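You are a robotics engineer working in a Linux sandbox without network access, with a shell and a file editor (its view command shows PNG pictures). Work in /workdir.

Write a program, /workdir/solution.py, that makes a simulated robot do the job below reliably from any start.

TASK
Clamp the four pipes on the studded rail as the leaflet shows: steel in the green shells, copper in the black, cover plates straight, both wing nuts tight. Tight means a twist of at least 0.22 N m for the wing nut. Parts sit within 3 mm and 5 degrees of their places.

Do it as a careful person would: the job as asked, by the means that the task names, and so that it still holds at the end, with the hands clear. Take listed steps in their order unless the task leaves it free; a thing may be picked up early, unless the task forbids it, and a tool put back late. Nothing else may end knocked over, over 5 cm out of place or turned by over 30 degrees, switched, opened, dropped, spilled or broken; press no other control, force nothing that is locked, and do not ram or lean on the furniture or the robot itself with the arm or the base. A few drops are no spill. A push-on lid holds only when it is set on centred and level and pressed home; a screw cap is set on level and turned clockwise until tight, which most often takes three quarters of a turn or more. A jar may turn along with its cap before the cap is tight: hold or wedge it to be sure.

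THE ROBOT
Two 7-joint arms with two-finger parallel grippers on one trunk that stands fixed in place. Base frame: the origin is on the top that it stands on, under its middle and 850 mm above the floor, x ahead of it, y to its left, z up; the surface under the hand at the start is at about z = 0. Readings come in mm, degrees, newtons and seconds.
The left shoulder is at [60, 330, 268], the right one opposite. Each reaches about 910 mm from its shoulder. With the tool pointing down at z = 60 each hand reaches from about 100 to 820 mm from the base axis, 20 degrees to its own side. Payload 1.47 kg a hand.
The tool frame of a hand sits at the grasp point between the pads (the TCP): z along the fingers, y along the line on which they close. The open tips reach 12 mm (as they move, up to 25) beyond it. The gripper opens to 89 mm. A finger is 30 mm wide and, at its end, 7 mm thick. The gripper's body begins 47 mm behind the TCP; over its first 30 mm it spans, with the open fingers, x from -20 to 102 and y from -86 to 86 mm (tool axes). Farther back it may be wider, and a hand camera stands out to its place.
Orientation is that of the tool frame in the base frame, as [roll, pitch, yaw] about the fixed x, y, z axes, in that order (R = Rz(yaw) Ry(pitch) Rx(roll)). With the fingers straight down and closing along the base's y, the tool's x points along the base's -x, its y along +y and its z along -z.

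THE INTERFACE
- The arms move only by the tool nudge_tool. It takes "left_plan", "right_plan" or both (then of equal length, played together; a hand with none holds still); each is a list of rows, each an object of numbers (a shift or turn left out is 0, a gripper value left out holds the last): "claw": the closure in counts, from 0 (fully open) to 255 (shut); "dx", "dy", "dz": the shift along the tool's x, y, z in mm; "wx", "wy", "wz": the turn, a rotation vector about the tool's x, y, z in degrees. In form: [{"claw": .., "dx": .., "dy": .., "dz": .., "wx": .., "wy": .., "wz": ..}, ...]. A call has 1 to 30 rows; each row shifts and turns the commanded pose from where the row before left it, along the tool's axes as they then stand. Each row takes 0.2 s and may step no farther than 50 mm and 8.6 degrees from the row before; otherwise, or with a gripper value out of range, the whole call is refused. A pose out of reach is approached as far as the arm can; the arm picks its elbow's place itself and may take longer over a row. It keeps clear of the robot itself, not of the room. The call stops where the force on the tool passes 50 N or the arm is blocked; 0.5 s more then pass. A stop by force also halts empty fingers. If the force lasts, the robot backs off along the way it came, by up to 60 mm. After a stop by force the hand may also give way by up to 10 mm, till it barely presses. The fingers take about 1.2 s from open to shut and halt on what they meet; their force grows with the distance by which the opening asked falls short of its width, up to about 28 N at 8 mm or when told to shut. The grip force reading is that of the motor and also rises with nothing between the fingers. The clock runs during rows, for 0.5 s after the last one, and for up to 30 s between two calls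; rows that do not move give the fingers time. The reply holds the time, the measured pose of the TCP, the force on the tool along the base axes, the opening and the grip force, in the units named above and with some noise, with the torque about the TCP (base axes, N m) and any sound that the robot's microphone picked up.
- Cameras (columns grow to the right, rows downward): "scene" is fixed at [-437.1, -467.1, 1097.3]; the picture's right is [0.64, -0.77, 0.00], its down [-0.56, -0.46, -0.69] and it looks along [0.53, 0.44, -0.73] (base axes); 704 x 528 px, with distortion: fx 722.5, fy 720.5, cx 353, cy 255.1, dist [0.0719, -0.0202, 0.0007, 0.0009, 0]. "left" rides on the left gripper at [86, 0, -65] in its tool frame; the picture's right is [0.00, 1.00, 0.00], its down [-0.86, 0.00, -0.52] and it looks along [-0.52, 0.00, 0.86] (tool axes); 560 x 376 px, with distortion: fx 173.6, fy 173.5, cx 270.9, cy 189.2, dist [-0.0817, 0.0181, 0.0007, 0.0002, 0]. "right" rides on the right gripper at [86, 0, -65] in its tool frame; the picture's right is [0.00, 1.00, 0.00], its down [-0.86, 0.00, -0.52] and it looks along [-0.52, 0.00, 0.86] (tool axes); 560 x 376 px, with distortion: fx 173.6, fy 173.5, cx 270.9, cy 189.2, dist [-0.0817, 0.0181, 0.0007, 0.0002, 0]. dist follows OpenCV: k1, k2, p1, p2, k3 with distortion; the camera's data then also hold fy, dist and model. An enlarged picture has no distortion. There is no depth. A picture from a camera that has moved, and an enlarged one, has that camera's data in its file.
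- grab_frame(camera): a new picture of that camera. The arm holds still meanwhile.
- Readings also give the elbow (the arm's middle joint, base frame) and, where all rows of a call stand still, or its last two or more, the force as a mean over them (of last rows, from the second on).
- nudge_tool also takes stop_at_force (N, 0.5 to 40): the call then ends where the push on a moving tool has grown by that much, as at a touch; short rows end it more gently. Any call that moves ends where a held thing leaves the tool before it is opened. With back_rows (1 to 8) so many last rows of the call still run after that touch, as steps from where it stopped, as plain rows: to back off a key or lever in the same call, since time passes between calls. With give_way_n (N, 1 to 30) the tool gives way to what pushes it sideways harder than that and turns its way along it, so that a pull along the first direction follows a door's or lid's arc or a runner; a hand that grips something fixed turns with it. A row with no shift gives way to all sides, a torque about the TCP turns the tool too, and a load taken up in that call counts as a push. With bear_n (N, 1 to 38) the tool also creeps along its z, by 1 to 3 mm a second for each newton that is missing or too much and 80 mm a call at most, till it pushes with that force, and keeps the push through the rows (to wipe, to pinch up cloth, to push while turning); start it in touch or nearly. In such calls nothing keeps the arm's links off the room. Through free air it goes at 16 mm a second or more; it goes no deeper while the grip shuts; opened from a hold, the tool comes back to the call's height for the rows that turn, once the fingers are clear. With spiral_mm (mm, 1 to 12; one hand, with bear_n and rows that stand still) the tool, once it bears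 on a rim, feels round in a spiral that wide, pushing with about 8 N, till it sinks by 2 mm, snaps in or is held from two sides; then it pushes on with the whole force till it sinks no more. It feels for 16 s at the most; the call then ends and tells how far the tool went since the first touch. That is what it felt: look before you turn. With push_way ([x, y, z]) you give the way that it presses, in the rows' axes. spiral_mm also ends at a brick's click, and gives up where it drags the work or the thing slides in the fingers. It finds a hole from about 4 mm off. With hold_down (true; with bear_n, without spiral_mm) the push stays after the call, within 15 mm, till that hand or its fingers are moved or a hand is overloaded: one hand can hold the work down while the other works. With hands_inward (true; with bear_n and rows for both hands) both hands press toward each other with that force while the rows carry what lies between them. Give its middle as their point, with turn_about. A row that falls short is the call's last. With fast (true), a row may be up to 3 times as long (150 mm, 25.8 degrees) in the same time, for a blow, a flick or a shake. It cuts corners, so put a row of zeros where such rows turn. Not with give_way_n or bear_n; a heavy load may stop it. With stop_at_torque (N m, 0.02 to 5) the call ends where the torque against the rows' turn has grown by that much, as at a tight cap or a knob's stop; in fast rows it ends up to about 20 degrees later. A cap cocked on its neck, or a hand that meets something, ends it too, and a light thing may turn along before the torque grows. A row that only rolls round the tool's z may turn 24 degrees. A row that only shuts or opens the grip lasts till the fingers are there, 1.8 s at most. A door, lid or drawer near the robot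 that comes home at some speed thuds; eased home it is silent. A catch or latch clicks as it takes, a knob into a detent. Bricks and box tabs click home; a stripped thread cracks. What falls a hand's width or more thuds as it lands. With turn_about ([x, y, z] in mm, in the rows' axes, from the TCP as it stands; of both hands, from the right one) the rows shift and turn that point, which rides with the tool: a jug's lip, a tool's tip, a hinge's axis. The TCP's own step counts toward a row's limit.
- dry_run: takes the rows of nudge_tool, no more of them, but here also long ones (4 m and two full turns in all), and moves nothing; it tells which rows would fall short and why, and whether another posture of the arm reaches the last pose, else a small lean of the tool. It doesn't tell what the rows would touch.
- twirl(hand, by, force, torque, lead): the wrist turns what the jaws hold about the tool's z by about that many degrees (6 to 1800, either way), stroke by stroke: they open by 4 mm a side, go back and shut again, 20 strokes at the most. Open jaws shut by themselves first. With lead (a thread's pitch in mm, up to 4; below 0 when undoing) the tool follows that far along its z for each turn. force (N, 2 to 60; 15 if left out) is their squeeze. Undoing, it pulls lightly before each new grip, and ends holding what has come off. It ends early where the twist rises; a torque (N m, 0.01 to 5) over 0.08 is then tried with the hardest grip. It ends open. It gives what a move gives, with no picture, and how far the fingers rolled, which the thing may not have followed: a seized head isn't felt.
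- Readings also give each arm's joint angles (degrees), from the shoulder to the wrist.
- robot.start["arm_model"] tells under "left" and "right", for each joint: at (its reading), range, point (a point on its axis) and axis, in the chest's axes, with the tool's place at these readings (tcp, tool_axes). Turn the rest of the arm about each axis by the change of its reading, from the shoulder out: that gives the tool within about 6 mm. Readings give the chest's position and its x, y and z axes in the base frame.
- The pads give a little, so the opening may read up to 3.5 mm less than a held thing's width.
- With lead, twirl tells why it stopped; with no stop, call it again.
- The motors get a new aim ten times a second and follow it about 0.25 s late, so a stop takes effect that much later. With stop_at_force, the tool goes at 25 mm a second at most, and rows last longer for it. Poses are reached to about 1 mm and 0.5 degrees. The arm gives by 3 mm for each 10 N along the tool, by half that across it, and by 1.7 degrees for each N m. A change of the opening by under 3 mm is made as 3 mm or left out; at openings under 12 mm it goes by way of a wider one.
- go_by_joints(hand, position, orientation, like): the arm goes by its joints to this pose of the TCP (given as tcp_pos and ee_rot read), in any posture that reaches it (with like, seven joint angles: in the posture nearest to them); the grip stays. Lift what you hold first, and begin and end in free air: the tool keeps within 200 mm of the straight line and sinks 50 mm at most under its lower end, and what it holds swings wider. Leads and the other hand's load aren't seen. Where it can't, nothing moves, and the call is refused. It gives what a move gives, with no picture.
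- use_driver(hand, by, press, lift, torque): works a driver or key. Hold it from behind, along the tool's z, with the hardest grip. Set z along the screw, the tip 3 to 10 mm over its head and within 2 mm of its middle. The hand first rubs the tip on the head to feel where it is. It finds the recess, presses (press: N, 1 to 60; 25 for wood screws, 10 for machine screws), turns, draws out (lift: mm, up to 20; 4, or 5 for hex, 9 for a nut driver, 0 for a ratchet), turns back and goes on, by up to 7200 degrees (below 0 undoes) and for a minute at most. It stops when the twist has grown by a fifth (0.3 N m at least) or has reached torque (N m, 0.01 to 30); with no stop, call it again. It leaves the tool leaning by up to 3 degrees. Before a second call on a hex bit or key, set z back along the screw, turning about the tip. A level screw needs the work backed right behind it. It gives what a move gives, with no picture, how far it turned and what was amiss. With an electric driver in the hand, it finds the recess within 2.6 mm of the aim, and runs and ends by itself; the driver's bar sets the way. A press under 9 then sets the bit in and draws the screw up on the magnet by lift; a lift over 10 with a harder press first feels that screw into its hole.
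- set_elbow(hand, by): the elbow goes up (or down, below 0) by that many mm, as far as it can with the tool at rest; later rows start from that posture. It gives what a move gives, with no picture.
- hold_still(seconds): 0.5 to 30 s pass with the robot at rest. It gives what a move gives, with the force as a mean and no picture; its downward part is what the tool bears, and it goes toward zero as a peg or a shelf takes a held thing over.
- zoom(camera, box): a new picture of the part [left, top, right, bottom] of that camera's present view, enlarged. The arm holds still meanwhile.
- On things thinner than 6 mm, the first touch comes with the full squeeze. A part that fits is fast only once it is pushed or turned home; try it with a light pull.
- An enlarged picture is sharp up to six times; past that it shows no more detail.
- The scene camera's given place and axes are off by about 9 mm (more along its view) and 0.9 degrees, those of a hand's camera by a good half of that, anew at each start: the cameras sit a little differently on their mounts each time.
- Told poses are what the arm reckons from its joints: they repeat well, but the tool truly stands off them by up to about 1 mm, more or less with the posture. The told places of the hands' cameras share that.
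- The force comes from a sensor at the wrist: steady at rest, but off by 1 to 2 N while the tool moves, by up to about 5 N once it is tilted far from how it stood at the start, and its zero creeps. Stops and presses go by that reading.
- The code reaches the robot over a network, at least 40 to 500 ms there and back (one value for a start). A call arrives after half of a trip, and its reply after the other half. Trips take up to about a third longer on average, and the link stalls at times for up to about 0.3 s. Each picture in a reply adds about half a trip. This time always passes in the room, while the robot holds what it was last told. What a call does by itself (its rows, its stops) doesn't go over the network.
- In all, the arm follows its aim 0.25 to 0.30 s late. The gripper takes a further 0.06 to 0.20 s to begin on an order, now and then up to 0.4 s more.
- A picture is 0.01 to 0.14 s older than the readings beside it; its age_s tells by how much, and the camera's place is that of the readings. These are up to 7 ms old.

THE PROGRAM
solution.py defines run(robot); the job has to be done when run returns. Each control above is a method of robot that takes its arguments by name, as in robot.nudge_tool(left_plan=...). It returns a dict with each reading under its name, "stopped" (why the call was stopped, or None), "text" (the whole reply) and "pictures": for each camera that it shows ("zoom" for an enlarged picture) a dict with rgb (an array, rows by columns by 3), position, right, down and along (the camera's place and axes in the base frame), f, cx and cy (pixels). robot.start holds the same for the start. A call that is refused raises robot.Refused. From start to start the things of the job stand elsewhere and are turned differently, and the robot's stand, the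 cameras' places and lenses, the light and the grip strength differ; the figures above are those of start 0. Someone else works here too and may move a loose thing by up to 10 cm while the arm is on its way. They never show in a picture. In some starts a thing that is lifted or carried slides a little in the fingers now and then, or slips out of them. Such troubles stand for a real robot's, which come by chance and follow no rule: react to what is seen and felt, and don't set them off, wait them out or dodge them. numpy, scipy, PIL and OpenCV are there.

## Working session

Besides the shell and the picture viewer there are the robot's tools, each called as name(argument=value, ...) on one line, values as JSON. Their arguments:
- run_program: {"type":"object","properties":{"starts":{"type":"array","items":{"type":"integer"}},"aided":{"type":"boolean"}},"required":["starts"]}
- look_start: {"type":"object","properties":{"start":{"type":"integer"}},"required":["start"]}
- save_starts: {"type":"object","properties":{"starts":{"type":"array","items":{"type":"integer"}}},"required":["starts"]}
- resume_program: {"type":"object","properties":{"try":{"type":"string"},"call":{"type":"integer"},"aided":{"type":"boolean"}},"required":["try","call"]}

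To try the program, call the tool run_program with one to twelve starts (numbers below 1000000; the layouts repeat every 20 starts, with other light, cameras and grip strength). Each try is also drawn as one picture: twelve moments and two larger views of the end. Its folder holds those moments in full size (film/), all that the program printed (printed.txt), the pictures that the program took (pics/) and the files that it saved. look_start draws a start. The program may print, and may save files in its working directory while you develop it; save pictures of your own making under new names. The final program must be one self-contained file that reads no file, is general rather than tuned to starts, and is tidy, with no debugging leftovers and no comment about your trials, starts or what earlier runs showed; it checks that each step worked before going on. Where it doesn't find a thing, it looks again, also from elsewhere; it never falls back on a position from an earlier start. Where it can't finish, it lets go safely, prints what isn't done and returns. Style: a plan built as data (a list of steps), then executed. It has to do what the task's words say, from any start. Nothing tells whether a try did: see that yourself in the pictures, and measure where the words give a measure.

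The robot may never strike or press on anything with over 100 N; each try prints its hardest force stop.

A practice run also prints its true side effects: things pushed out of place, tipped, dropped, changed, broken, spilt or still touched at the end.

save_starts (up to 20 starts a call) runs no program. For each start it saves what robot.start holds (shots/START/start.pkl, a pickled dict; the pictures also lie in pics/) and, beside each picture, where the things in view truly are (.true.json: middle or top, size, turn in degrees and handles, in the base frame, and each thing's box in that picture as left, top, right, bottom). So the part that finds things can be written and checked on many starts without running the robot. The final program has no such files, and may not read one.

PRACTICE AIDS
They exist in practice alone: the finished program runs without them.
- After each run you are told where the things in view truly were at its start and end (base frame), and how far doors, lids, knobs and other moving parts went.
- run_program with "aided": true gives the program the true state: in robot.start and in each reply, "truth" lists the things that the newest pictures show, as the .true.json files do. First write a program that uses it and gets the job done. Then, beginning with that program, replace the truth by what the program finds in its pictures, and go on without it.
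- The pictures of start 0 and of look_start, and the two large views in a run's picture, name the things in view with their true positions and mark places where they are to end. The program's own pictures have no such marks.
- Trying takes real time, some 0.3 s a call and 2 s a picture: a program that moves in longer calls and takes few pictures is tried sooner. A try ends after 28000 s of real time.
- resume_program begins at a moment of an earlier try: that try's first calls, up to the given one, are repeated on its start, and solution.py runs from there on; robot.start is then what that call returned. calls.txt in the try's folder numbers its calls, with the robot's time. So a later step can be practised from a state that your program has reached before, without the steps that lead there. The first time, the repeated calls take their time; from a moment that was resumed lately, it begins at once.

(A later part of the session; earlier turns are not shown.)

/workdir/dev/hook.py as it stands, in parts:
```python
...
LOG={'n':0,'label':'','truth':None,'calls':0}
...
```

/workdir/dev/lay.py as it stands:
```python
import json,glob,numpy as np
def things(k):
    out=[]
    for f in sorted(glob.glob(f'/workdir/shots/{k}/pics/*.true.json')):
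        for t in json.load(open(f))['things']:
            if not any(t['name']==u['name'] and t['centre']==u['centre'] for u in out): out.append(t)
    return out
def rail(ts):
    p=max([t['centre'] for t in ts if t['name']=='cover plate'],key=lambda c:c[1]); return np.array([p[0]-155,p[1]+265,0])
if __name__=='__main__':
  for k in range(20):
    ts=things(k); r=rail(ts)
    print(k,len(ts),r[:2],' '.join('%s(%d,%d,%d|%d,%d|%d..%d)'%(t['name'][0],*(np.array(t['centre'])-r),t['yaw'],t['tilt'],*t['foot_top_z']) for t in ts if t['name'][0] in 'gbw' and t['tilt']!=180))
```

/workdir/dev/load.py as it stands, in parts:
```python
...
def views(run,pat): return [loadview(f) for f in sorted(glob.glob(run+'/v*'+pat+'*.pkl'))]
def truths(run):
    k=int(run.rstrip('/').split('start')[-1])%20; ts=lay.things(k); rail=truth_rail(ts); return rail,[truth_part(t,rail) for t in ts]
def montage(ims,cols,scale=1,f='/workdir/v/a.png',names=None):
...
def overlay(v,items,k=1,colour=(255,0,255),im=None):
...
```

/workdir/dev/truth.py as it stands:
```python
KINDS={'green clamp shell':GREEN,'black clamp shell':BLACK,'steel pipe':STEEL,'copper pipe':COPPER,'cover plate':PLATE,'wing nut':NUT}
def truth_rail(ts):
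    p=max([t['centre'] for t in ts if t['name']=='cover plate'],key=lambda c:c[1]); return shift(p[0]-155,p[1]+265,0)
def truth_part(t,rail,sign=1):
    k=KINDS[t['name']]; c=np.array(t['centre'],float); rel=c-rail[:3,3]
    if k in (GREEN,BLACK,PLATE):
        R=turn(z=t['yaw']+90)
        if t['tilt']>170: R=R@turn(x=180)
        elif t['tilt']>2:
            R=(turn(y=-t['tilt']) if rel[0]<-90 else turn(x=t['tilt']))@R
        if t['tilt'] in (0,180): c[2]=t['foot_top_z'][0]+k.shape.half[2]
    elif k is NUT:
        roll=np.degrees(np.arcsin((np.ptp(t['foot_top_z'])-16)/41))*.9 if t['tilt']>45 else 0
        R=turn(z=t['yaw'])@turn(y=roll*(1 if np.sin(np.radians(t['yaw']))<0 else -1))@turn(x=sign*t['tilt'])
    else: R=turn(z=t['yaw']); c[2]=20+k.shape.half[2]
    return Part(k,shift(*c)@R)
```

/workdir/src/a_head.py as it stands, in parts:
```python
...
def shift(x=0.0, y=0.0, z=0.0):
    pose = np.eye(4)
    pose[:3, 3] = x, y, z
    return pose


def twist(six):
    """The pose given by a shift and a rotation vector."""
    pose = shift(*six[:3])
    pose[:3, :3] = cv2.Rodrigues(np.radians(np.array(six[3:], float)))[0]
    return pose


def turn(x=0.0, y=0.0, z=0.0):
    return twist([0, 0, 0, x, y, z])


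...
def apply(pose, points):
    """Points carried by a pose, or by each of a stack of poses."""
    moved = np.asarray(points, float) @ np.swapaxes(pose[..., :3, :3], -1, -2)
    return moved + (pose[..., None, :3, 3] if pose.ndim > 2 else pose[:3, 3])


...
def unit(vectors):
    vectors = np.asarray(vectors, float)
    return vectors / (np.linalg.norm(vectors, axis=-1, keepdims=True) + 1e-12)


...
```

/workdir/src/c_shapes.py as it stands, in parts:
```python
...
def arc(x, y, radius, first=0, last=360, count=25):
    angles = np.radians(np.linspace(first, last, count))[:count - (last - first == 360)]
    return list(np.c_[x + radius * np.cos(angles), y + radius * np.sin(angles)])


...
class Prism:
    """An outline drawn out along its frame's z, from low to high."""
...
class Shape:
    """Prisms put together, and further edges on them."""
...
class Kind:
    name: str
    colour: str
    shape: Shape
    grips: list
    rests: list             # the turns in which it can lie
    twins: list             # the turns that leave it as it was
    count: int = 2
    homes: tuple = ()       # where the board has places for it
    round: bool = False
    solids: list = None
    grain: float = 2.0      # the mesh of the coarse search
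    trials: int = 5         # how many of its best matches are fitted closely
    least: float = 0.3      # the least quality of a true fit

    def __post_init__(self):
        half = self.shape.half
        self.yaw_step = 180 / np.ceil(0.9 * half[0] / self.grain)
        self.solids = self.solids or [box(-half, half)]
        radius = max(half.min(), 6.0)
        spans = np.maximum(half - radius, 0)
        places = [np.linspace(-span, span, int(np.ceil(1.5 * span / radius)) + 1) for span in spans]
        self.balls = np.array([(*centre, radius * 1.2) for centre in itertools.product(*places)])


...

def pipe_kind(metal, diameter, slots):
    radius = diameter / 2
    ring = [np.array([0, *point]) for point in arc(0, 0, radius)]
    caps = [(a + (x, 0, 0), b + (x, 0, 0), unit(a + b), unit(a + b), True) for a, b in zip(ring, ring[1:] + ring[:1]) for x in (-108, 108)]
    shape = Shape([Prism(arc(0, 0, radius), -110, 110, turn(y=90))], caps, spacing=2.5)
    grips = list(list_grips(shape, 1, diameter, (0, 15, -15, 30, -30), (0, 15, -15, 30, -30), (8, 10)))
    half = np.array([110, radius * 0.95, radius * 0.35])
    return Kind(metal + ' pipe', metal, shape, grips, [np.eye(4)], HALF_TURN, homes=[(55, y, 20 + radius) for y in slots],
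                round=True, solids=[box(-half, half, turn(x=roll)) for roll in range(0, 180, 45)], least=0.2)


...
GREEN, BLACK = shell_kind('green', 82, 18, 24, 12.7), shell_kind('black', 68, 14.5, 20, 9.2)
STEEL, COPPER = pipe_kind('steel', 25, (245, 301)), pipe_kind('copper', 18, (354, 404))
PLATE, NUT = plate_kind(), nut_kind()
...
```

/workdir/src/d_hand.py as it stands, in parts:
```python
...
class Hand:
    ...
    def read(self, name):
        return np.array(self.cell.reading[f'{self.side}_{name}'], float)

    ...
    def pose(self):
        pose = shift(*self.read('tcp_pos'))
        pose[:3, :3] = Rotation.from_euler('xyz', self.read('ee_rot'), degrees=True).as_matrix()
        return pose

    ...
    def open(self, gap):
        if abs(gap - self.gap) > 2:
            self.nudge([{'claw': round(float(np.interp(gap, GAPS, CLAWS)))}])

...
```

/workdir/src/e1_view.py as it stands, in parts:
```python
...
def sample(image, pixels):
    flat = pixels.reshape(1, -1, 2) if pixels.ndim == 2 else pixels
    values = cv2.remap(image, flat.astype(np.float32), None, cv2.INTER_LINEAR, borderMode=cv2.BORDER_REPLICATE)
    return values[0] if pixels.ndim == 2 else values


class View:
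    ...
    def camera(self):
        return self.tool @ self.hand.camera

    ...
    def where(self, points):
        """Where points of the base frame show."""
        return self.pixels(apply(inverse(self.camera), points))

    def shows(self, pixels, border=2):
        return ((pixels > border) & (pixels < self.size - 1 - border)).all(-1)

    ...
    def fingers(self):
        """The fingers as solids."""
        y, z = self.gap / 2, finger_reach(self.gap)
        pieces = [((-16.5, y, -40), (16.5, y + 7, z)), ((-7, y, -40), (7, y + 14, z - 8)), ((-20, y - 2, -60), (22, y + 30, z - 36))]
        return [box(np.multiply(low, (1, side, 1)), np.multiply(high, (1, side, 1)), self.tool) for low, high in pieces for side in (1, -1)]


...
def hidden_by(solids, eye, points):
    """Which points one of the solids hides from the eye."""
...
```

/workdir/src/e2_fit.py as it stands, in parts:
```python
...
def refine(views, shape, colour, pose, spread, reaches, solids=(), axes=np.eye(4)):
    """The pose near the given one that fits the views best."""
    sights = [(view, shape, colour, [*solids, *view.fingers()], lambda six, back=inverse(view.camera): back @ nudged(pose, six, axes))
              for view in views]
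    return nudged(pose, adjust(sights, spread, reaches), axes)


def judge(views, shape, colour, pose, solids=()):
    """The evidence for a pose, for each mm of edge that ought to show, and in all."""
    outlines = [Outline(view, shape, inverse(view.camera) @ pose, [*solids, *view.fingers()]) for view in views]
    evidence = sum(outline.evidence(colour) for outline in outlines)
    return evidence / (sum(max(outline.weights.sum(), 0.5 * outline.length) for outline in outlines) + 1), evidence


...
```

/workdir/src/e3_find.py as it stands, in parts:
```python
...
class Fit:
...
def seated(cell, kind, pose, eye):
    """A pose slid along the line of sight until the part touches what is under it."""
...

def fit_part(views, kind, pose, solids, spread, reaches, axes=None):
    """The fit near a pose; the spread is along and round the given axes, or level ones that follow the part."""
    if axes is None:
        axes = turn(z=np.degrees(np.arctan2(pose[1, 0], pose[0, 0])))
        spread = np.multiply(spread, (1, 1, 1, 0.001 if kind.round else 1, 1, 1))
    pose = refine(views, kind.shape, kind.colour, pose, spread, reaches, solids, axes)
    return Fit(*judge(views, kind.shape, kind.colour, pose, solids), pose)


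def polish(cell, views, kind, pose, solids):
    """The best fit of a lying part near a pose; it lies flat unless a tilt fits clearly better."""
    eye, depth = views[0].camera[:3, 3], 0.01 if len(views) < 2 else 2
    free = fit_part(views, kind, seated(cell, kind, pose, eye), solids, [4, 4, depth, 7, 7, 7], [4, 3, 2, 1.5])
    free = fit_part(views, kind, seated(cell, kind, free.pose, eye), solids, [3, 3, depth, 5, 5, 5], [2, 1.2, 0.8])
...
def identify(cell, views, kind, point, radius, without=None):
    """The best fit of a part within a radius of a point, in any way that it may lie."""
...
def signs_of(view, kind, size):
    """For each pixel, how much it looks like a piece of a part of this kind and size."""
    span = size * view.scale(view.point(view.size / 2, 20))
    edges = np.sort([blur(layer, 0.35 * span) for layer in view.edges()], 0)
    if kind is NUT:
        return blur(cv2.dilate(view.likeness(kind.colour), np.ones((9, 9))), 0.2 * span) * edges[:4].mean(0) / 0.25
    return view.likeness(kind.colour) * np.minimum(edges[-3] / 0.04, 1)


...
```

View /workdir/v/a.png

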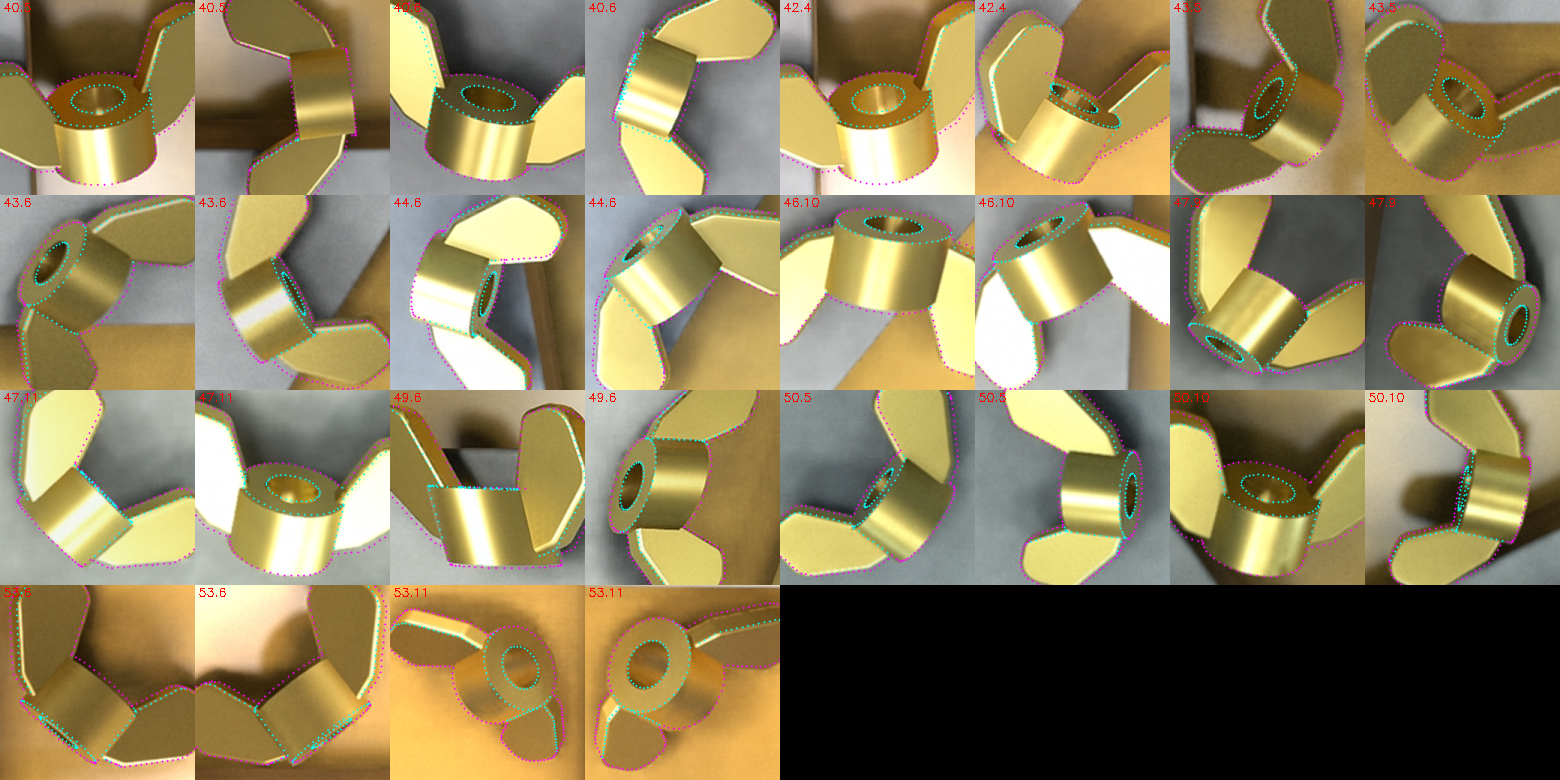

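```bash
cd /workdir; cat dev/lib2.py dev/r3.py dev/plan1.py
```

```text
def things_of(t): return t['things'] if isinstance(t,dict) else t
def lab(s): LOG['label']=s
def calibrate(hand):
    views=[]; lab('fing'+hand.side[0])
    for gap in (WIDE_OPEN,30):
        hand.open(gap)
        views.append(snap(hand,apply(hand.pose,[(x,y*(hand.gap/2+10),z) for x in(16,-16) for y in(1,-1) for z in(finger_reach(hand.gap),-12)]),14))
    for spread,reaches in (([6,6,8,.01,.01,.01],[12,9,6,4,2.5,1.5,1]),([3,3,3,.6,.6,.6],[1.5,1,.7,.7])):
        sights=[(v,finger_shape(v.gap),'black',[],lambda six:inverse(hand.camera@twist(six))) for v in views]
        hand.camera=hand.camera@twist(adjust(sights,spread,reaches))
def rel(cell,P): return untwist(inverse(cell.rail)@P)
def tell(cell,name,near):
    ts=[t for t in things_of(LOG['truth']) if t['name'].split()[0]==name.split()[0]]
    if not ts: return None
    t=min(ts,key=lambda t:np.linalg.norm(np.array(t['centre'])-near[:3,3])); return np.array(t['centre'])-cell.rail0[:3,3],t['yaw'],t['tilt']
def view_of(hand,part,m=15): return snap(hand,apply(part.pose,part.kind.shape.corners),m)
def take(cell,part,carry):
    hand,grip,k=carry.hand,carry.grip,part.kind
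    hand.open(carry.opening)
    hand.travel(way_in(part.pose@grip.pose),carry.taking)
    if k not in (STEEL,COPPER):
        lab('hover'); v=view_of(hand,part)
        flat=abs(part.pose[2,2])>.999
        P=refine([v],k.shape,k.colour,part.pose,[2,2,.01,.01,.01,3] if flat else [2,2,1,3,3,3],[3,2,1.2,.8,.6],cell.solids(part)[2:])
        print('  hover',untwist(inverse(part.pose)@P),np.round(judge([v],k.shape,k.colour,P),2)); part.pose=P
    tool=part.pose@grip.pose
    hand.glide(tool@shift(z=-16))
    t=hand.feel(tool)
    LOG['width']=grip.width; hand.shut()
    print('  grip',t,'w',grip.width,'gap',hand.gap,hand.read('force'),untwist(inverse(tool)@hand.pose))
    hand.load,hand.load_pose=part,inverse(grip.pose)
    hand.glide(shift(z=LIFT)@tool)
def put(cell,part,carry):
    hand,k=carry.hand,part.kind
    drop=drop_to(cell,k,carry.goal,carry.final)
    hand.travel(way_down(carry.goal@inverse(hand.load_pose),drop),carry.setting)
    part.pose=hand.pose@hand.load_pose
    lab('held'); v=view_of(hand,part,10)
    if k not in (STEEL,COPPER,NUT):
        P=refine([v],k.shape,k.colour,part.pose,[3,.3,3,.5,4,1],[3,2,1.2,.8,.6],axes=hand.pose)
        print('  held',untwist(inverse(hand.pose)@P@inverse(hand.load_pose)),np.round(judge([v],k.shape,k.colour,P),2),'gap',hand.gap,tell(cell,k.name,part.pose)); hand.load_pose=inverse(hand.pose)@P
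    tool=carry.goal@inverse(hand.load_pose)
    way=(-UP@hand.aim[:3,:3]).tolist()
    def show(n,r=None):
        print('  '+n,hand.pose[:3,3]-tool[:3,3],hand.read('force'),cell.reading['time_s'],cell.reading['stopped'],[l for l in cell.reading['text'].split('\n') if not l.startswith(('left_','right_','time_s','chest'))])
    if carry.final and k not in (STEEL,COPPER,NUT):
        hand.glide(shift(z=drop-6)@tool)
        t=hand.feel(shift(z=drop-20)@tool,3,2); show('tip')
        if t:
            hand.nudge([{}]*2,bear_n=6,spiral_mm=4,push_way=way); hand.aim=hand.pose; show('spiral')
        else:
            hand.nudge([{}]*2,bear_n=6,give_way_n=2,push_way=way); hand.aim=hand.pose; show('bear')
    else:
        hand.glide(shift(z=10)@tool); hand.feel(shift(z=-2)@tool,3,2); show('down')
    if k is NUT and carry.final: return
    hand.open(openings(carry.grip.width)[1]); hand.load=None; part.pose=carry.goal
    hand.glide(hand.aim@shift(z=-30)); hand.glide(shift(z=max(drop-30,20))@hand.aim)
    lab('set'); v=view_of(hand,part)
    print('  set',rel(cell,part.pose)[:3],tell(cell,k.name,part.pose))
def setup(robot):
    cell=Cell(robot); ts=things_of(robot.start['truth'])
    cell.rail0=cell.rail=truth_rail(ts); cell.parts=[truth_part(t,cell.rail) for t in ts]
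    return cell
def fit_rail(cell,h):
    vs=[]; lab('rail'+h.side[0])
    railpts=apply(cell.rail,[(x,y,112) for x in(-50,50) for y in(-100,100)]+[(0,62,195),(0,-62,195)])
    h.open(WIDE_OPEN)
    for yaw,x in((0,-10),(180,30)):
        h.travel([cell.rail@shift(x,0,255)@turn(z=yaw)@DOWN]); vs.append(snap(h,railpts,15))
    cell.rail=refine(vs,RAIL,None,cell.rail,[3,3,3,.01,.01,1],[3,2,1.5,1,1,.7]); print('rail',untwist(inverse(cell.rail0)@cell.rail)); cell.rail[2,3]=0
def run(robot):
    cell=setup(robot); h=cell.hands[0]; calibrate(h); cell.hands[1].park(); fit_rail(cell,h); hands=cell.hands
    for kind,z,y in ((GREEN,125,-62.5),(PLATE,136.5,-62.5)):
        part=max([p for p in cell.parts if p.kind is kind and p.pose[2,2]>0],key=lambda p:p.pose[0,3]-.1*p.pose[1,3]); k=kind
        G=[cell.rail@shift(0,y,z+3)@t for t in kind.twins]
        c=choose_carry(cell,part,[e for e in usable_grips(cell,part,kind.grips) if e[1].width==30],G,True); hand=c.hand; print(hand.side)
        take(cell,part,c)
        drop=drop_to(cell,k,c.goal,True); hand.travel(way_down(c.goal@inverse(hand.load_pose),drop),c.setting)
        part.pose=hand.pose@hand.load_pose; lab('held'); v=view_of(hand,part,10)
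        P=refine([v],k.shape,k.colour,part.pose,[3,.3,.05,.5,4,1],[3,2,1.2,.8,.6],axes=hand.pose)
        print('  held',untwist(inverse(hand.pose)@P@inverse(hand.load_pose))); hand.load_pose=inverse(hand.pose)@P
        tool=shift(z=drop-12)@c.goal@inverse(hand.load_pose); way=(-UP@tool[:3,:3]).tolist()
        def show(n): print('  ',n,hand.pose[:3,3]-tool[:3,3],untwist(inverse(tool)@hand.pose)[3:].round(1),hand.read('force'),round(cell.reading['time_s']-t0,1),(cell.reading['stopped'] or '')[30:70])
        trials=[(0,0),(1,0),(-1,0),(2,0),(-2,0),(0,1),(0,-1),(2.5,2.5)]
        for n,(dx,dy) in enumerate(trials):
            hand.glide(shift(dx,dy,6)@tool); t0=cell.reading['time_s']; print((dx,dy),hand.pose[:2,3]-tool[:2,3])
            hand.nudge([{}]*2,bear_n=4,give_way_n=1.5,push_way=way); hand.aim=hand.pose; show('bear')
            if hand.pose[2,3]>tool[2,3]-3:
                hand.nudge([{}]*2,bear_n=4,spiral_mm=4,push_way=way); hand.aim=hand.pose; show('spiral')
            if n<len(trials)-1:
                up=tool[2,3]+8-hand.pose[2,3]; hand.glide(shift(z=up)@hand.aim,12)
        hand.open(40); hand.load=None; part.pose=shift(z=-3)@c.goal; part.placed=True; hand.glide(shift(z=60)@hand.aim)
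exec(open('/workdir/dev/load.py').read())
import lay
class Fake:
    class Refused(Exception): pass
    def __init__(s,k): s.start=pickle.load(open(f'/workdir/shots/{k}/start.pkl','rb'))
def goals(cell,kind,z,flip,x=0,y=0,yaw=0): return [cell.rail@shift(x,y,z)@turn(z=yaw)@turn(x=180*flip)@t for t in kind.twins]
def desc(c,part):
    if c is None: return 'NONE'
    t=part.pose@c.grip.pose; u=c.goal@c.grip.pose; tip=c.grip.pose[:3,3]+c.grip.pose[:3,2]*finger_reach(c.grip.width)
    return '%s %s w%.0f o%.0f tip%s lean %.0f camz %.2f -> lean %.0f cam %s goal %s tip %.0f'%(c.hand.side,'FINAL' if c.final else 'stage',c.grip.width,c.opening,np.round(tip,1),angle(t[:3,2],-UP),t[2,0],angle(u[:3,2],-UP),np.round(u[:3,0],1),np.round(c.goal[:3,3]),angle(c.goal[:3,2],UP))
if __name__=='__main__':
  for k in map(int,sys.argv[1:]):
    cell=Cell(Fake(k)); ts=lay.things(k); cell.rail=truth_rail(ts); cell.parts=[truth_part(t,cell.rail) for t in ts]
    steps=[(GREEN,124,0,0,y,0) for y in(62.5,-62.5)]+[(STEEL,133.5,0,x,0,90) for x in(24,-24)]+[(GREEN,143,1,0,y,0) for y in(62.5,-62.5)]+[(BLACK,159.25,0,0,y,0) for y in(62.5,-62.5)]+[(COPPER,167,0,x,0,90) for x in(20,-20)]+[(BLACK,174.75,1,0,y,0) for y in(62.5,-62.5)]+[(PLATE,184.5,0,0,y,0) for y in(62.5,-62.5)]+[(NUT,205,0,0,y,0) for y in(62.5,-62.5)]
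    print('== layout',k)
    for st in steps:
        G=goals(cell,*st); part=min([p for p in cell.parts if p.kind is st[0] and not p.placed],key=lambda p:overturn(p.pose,G))
        for i in range(4):
            t=time.time(); c=plan_carry(cell,part,G); dt=time.time()-t
            if k==int(sys.argv[1]) or c is None or not c.final or angle((part.pose@c.grip.pose)[:3,2],-UP)>5 or c.grip.width>50: print(' ',part.kind.name,np.round(part.pose[:3,3]-cell.rail[:3,3]),desc(c,part),'%.1fs'%dt)
            if c is None: break
            part.pose=c.goal
            if c.final: break
        part.pose=G[0]; part.placed=True
```

```bash
cd /workdir; cat > dev/tmp.py <<'E'
exec(open('/workdir/dev/load.py').read()); LOG={}
ims=[];names=[]
for s in (40,42,43,44,46,47,49,50,53):
    run=f'runs/016_start{s}'; rail,T=truths(run); out=[]
    for K,pat in ((STEEL,'steel'),(COPPER,'copper')):
      for v in views(run,'discover-l-'+pat)[:2]:
        cell=v.cell; cell.parts=[]; p=v.x['point']
        f=identify(cell,[v],K,p,8); t=min(T,key=lambda t:np.linalg.norm(t.pose[:3,3]-p))
        g=fit_part([v],K,shift(*p),[],[4,1.5,.01,.01,.01,.3],[6,4,3,2,1.2,.8])
        out.append('%s q%.2f %s q%.2f|'%((f.pose[:3,3]-t.pose[:3,3]).round()[:2],f.quality,(g.pose[:3,3]-t.pose[:3,3]).round()[:2],g.quality))
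        if s in (40,47) and K is STEEL: ims.append(overlay(v,[(K.shape,g.pose)],2,im=overlay(v,[(K.shape,f.pose)],2,(0,255,0)))[:620,330:700])
    print(s,*out)
montage(ims,4,1)
E
python3 dev/tmp.py
```

```text
40 [4. 5.] q0.34 [ 4. -1.] q0.21| [3. 3.] q0.17 [ 4. -1.] q-0.02| [ 4. -1.] q0.74 [ 4. -1.] q0.74| [ 4. -2.] q0.64 [ 4. -2.] q0.67|
42 [1. 5.] q0.15 [3. 1.] q0.13| [1. 3.] q0.17 [3. 0.] q0.12| [3. 0.] q0.80 [1. 0.] q0.83| [1. 0.] q0.82 [1. 0.] q0.82|
43 [ 0. -0.] q0.36 [ 0. -0.] q0.36| [-0.  5.] q0.22 [ 2. -0.] q-0.01| [ 2. -1.] q0.75 [ 2. -1.] q0.76| [-0. -1.] q0.74 [ 1. -1.] q0.69|
44 [1. 6.] q0.21 [3. 2.] q0.24| [1. 8.] q0.24 [1. 2.] q0.04| [1. 2.] q0.83 [1. 2.] q0.79| [1. 2.] q0.77 [1. 2.] q0.77|
46 [ 3. -0.] q0.32 [ 3. -0.] q0.33| [6. 5.] q0.23 [ 5. -0.] q-0.02| [ 4. -1.] q0.75 [ 4. -0.] q0.80| [ 3. -1.] q0.69 [ 3. -1.] q0.69|
47 [0. 5.] q0.18 [2. 1.] q0.13| [0. 3.] q0.20 [2. 0.] q0.16| [2. 1.] q0.83 [2. 1.] q0.84| [1. 0.] q0.83 [2. 0.] q0.82|
49 [-0. -0.] q0.35 [2. 5.] q0.36| [-0.  5.] q0.31 [2. 5.] q0.32| [-0. -0.] q0.87 [2. 0.] q0.82| [-0. -1.] q0.75 [ 1. -1.] q0.72|
50 [4. 2.] q0.16 [ 4. -1.] q0.18| [1. 5.] q0.20 [ 3. -1.] q-0.05| [ 3. -1.] q0.38 [ 3. -1.] q0.38| [ 3. -2.] q0.35 [ 3. -2.] q0.35|
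53 [ 1. -1.] q0.20 [ 1. -1.] q0.20| [1. 5.] q0.18 [ 1. -1.] q-0.19| [-0. -1.] q0.87 [-0. -0.] q0.88| [-0. -2.] q0.81 [ 1. -2.] q0.80|
```

View /workdir/v/a.png

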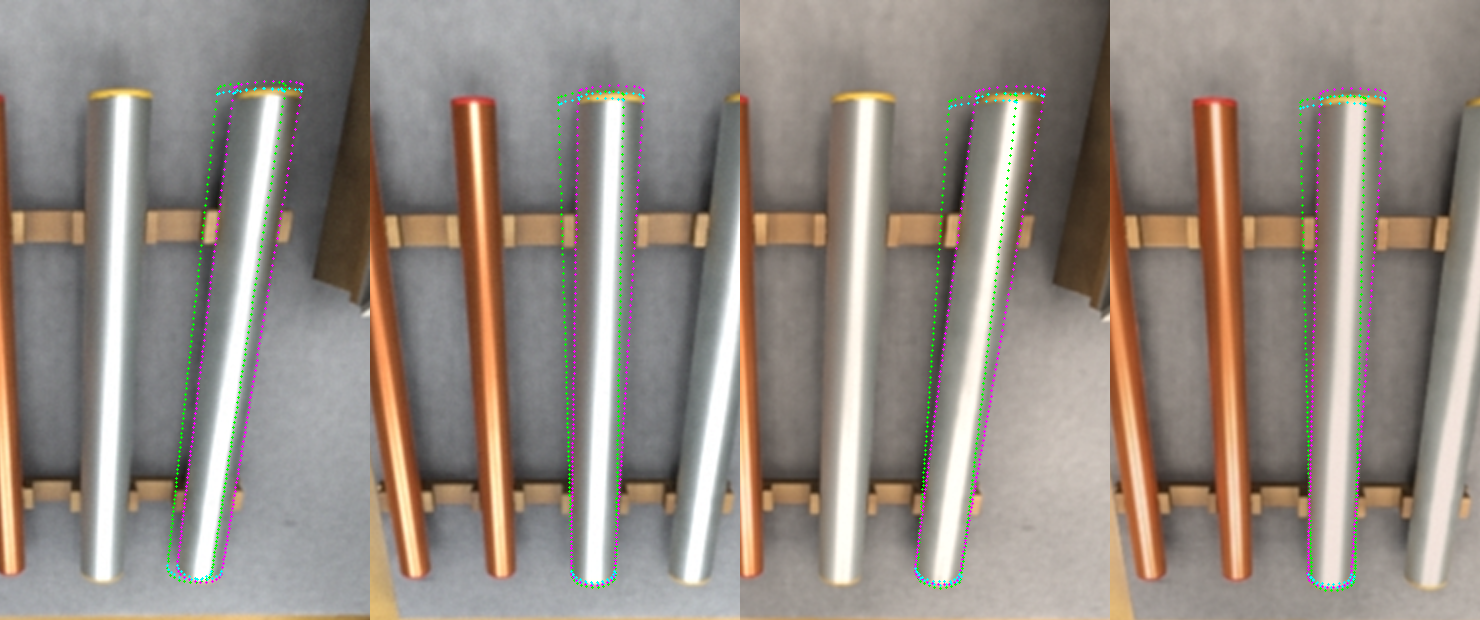

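```bash
cd /workdir; python3 - <<'E'
p='src/e3_find.py'; s=open(p).read()
s=s.replace('''def fit_part(views, kind, pose, solids, spread, reaches, axes=None):
    """The fit near a pose; the spread is along and round the given axes, or level ones that follow the part."""
    if axes is None:
        axes = turn(z=np.degrees(np.arctan2(pose[1, 0], pose[0, 0])))
        spread = np.multiply(spread, (1, 1, 1, 0.001 if kind.round else 1, 1, 1))
    pose = refine(views, kind.shape, kind.colour, pose, spread, reaches, solids, axes)
    return Fit(*judge(views, kind.shape, kind.colour, pose, solids), pose)


def polish(cell, views, kind, pose, solids):
    """The best fit of a lying part near a pose; it lies flat unless a tilt fits clearly better."""
    eye, depth = views[0].camera[:3, 3], 0.01 if len(views) < 2 else 2
''','''def fit_part(views, kind, pose, solids, spread, reaches, axes=np.eye(4)):
    """The fit near a pose; the spread is along and round the given axes."""
    pose = refine(views, kind.shape, kind.colour, pose, spread, reaches, solids, axes)
    return Fit(*judge(views, kind.shape, kind.colour, pose, solids), pose)


def fit_pipe(view, kind, pose, solids, along, aside):
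    """The fit of a pipe that may lie so far along and aside from a pose, by the coloured caps on its ends."""
    tint, eye = view.tone @ np.float32(kind.cap_tint), view.camera[:3, 3]
    ring = np.array([(x, *point) for x in (-109, 109) for point in arc(0, 0, kind.shape.half[1], count=73)])
    points, normals = apply(pose, ring), unit(ring * (0, 1, 1)) @ pose[:3, :3].T
    facing = (unit(eye - points) * normals).sum(1) > 0.25
    seen = facing & view.shows(view.where(points), 6) & ~hidden_by([*solids, *view.fingers()], eye, points)
    if seen.sum() < 10:
        return Fit(0.0, 0.0, pose)
    for fineness in (1, 0.25):
        steps = [np.linspace(-reach, reach, count) * fineness for reach, count in ((along, 25), (aside, 13), (aside / 2, 7))]
        trials = np.array([pose @ twist([x, y, 0, 0, 0, yaw]) for x, y, yaw in itertools.product(*steps)])
        inner, cap, outer = (sample(tint, view.where(apply(trials, ring[seen] * (1 + x / 109, 1, 1)))) for x in (-2.5, 0, 2.5))
        merits = (cap - 0.6 * inner - 0.4 * outer).sum(1)
        pose = trials[np.argmax(merits)]
    return Fit(merits.max() / max(seen.sum(), 0.5 * facing.sum()), merits.max(), pose)


def polish(cell, views, kind, pose, solids):
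    """The best fit of a lying part near a pose; it lies flat unless a tilt fits clearly better."""
    eye, depth = views[0].camera[:3, 3], 0.01 if len(views) < 2 else 2
    if kind.cap_tint:
        return fit_pipe(views[-1], kind, seated(cell, kind, pose, eye), solids, 10, 8)
''')
s=s.replace("""    if kind is NUT:
        return blur""","""    if kind is NUT:
        return blur""").replace("edges[-3] / 0.04","edges[-1 if kind.cap_tint else -3] / 0.04")
open(p,'w').write(s)
p='src/c_shapes.py'; s=open(p).read()
s=s.replace("    round: bool = False\n","    cap_tint: tuple = ()    # for a pipe, the weights of red, green and blue that bring out its caps\n")
s=s.replace("def pipe_kind(metal, diameter, slots):","def pipe_kind(metal, diameter, slots, cap_tint):")
s=s.replace("round=True, ","cap_tint=cap_tint, ")
s=s.replace("pipe_kind('steel', 25, (245, 301)), pipe_kind('copper', 18, (354, 404))","pipe_kind('steel', 25, (245, 301), (1.5, 0.5, -2)), pipe_kind('copper', 18, (354, 404), (1.3, -2.6, 1.3))")
s=s.replace("""    ring = [np.array([0, *point]) for point in arc(0, 0, radius)]
    caps = [(a + (x, 0, 0), b + (x, 0, 0), unit(a + b), unit(a + b), True) for a, b in zip(ring, ring[1:] + ring[:1]) for x in (-108, 108)]
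    shape = Shape([Prism(arc(0, 0, radius), -110, 110, turn(y=90))], caps, spacing=2.5)
""","""    shape = Shape([Prism(arc(0, 0, radius), -110, 110, turn(y=90))], spacing=2.5)
""")
open(p,'w').write(s)
E
cat > dev/tmp.py <<'E'
exec(open('/workdir/dev/load.py').read()); LOG={}
ims=[];names=[]
for s in (40,42,43,44,46,47,49,50,53):
    run=f'runs/016_start{s}'; rail,T=truths(run); out=[]
    for K,pat in ((STEEL,'steel'),(COPPER,'copper')):
      for v in views(run,'discover-l-'+pat)[:2]+views(run,'run-?-'+pat)[:1]:
        cell=v.cell; cell.parts=[]; p=v.x['point']; t=min(T,key=lambda t:np.linalg.norm(t.pose[:3,3]-p)); t0=time.time()
        f=identify(cell,[v],K,t.pose[:3,3]+(2,2,0),8)
        out.append('%.1f %.1f q%.2f|'%(*(f.pose[:3,3]-t.pose[:3,3])[:2],f.quality))
      out.append('F%.2f'%identify(cell,[v],K,t.pose[:3,3]+(-30,25,0),8).quality)
    print(s,*out,'%.1f'%(time.time()-t0))
E
python3 dev/tmp.py
```

```text
40 2.5 -2.4 q0.47| 2.2 -1.7 q0.47| -1.7 15.5 q0.33| F0.14 2.0 -2.9 q0.26| 2.1 0.7 q0.27| -0.4 -1.2 q0.40| F0.06 1.2
42 1.5 -0.3 q0.48| 1.2 -0.3 q0.46| 0.7 -0.1 q0.68| F0.12 1.2 1.6 q0.27| 1.1 0.9 q0.28| 0.4 -0.2 q0.44| F0.06 1.3
43 0.2 -1.3 q0.48| 0.0 -0.7 q0.44| -0.3 0.1 q0.75| F0.09 -0.2 0.8 q0.28| -0.5 0.3 q0.28| -0.6 -0.3 q0.47| F0.07 1.2
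44 1.0 2.0 q0.60| 1.1 2.3 q0.59| F0.10 1.0 2.6 q0.35| 1.1 2.6 q0.35| F0.03 1.3
46 2.7 -1.4 q0.46| 2.6 -1.5 q0.38| 0.2 -1.5 q0.71| F0.11 2.5 1.2 q0.25| 2.6 1.0 q0.27| 0.1 -0.6 q0.41| F0.07 1.2
47 0.4 0.0 q0.44| 0.5 0.2 q0.44| -0.5 6.9 q0.41| F0.12 0.5 1.6 q0.27| 0.4 1.5 q0.26| 0.5 0.1 q0.43| F0.06 1.3
49 0.1 -0.9 q0.49| -0.1 -0.8 q0.42| -0.5 0.1 q0.72| F0.10 -0.2 0.4 q0.30| -0.4 0.6 q0.29| -0.4 0.1 q0.50| F0.07 1.2
50 1.9 -1.7 q0.51| 1.4 -1.7 q0.51| -1.0 -1.0 q0.74| F0.11 1.3 -2.8 q0.27| 1.0 -0.3 q0.27| -0.7 -0.6 q0.44| F0.04 1.3
53 -0.6 -1.6 q0.49| -0.5 -1.5 q0.45| 0.2 -1.3 q0.75| F0.13 -0.4 0.1 q0.28| -0.2 -0.4 q0.28| -0.2 0.0 q0.48| F0.04 1.2
```

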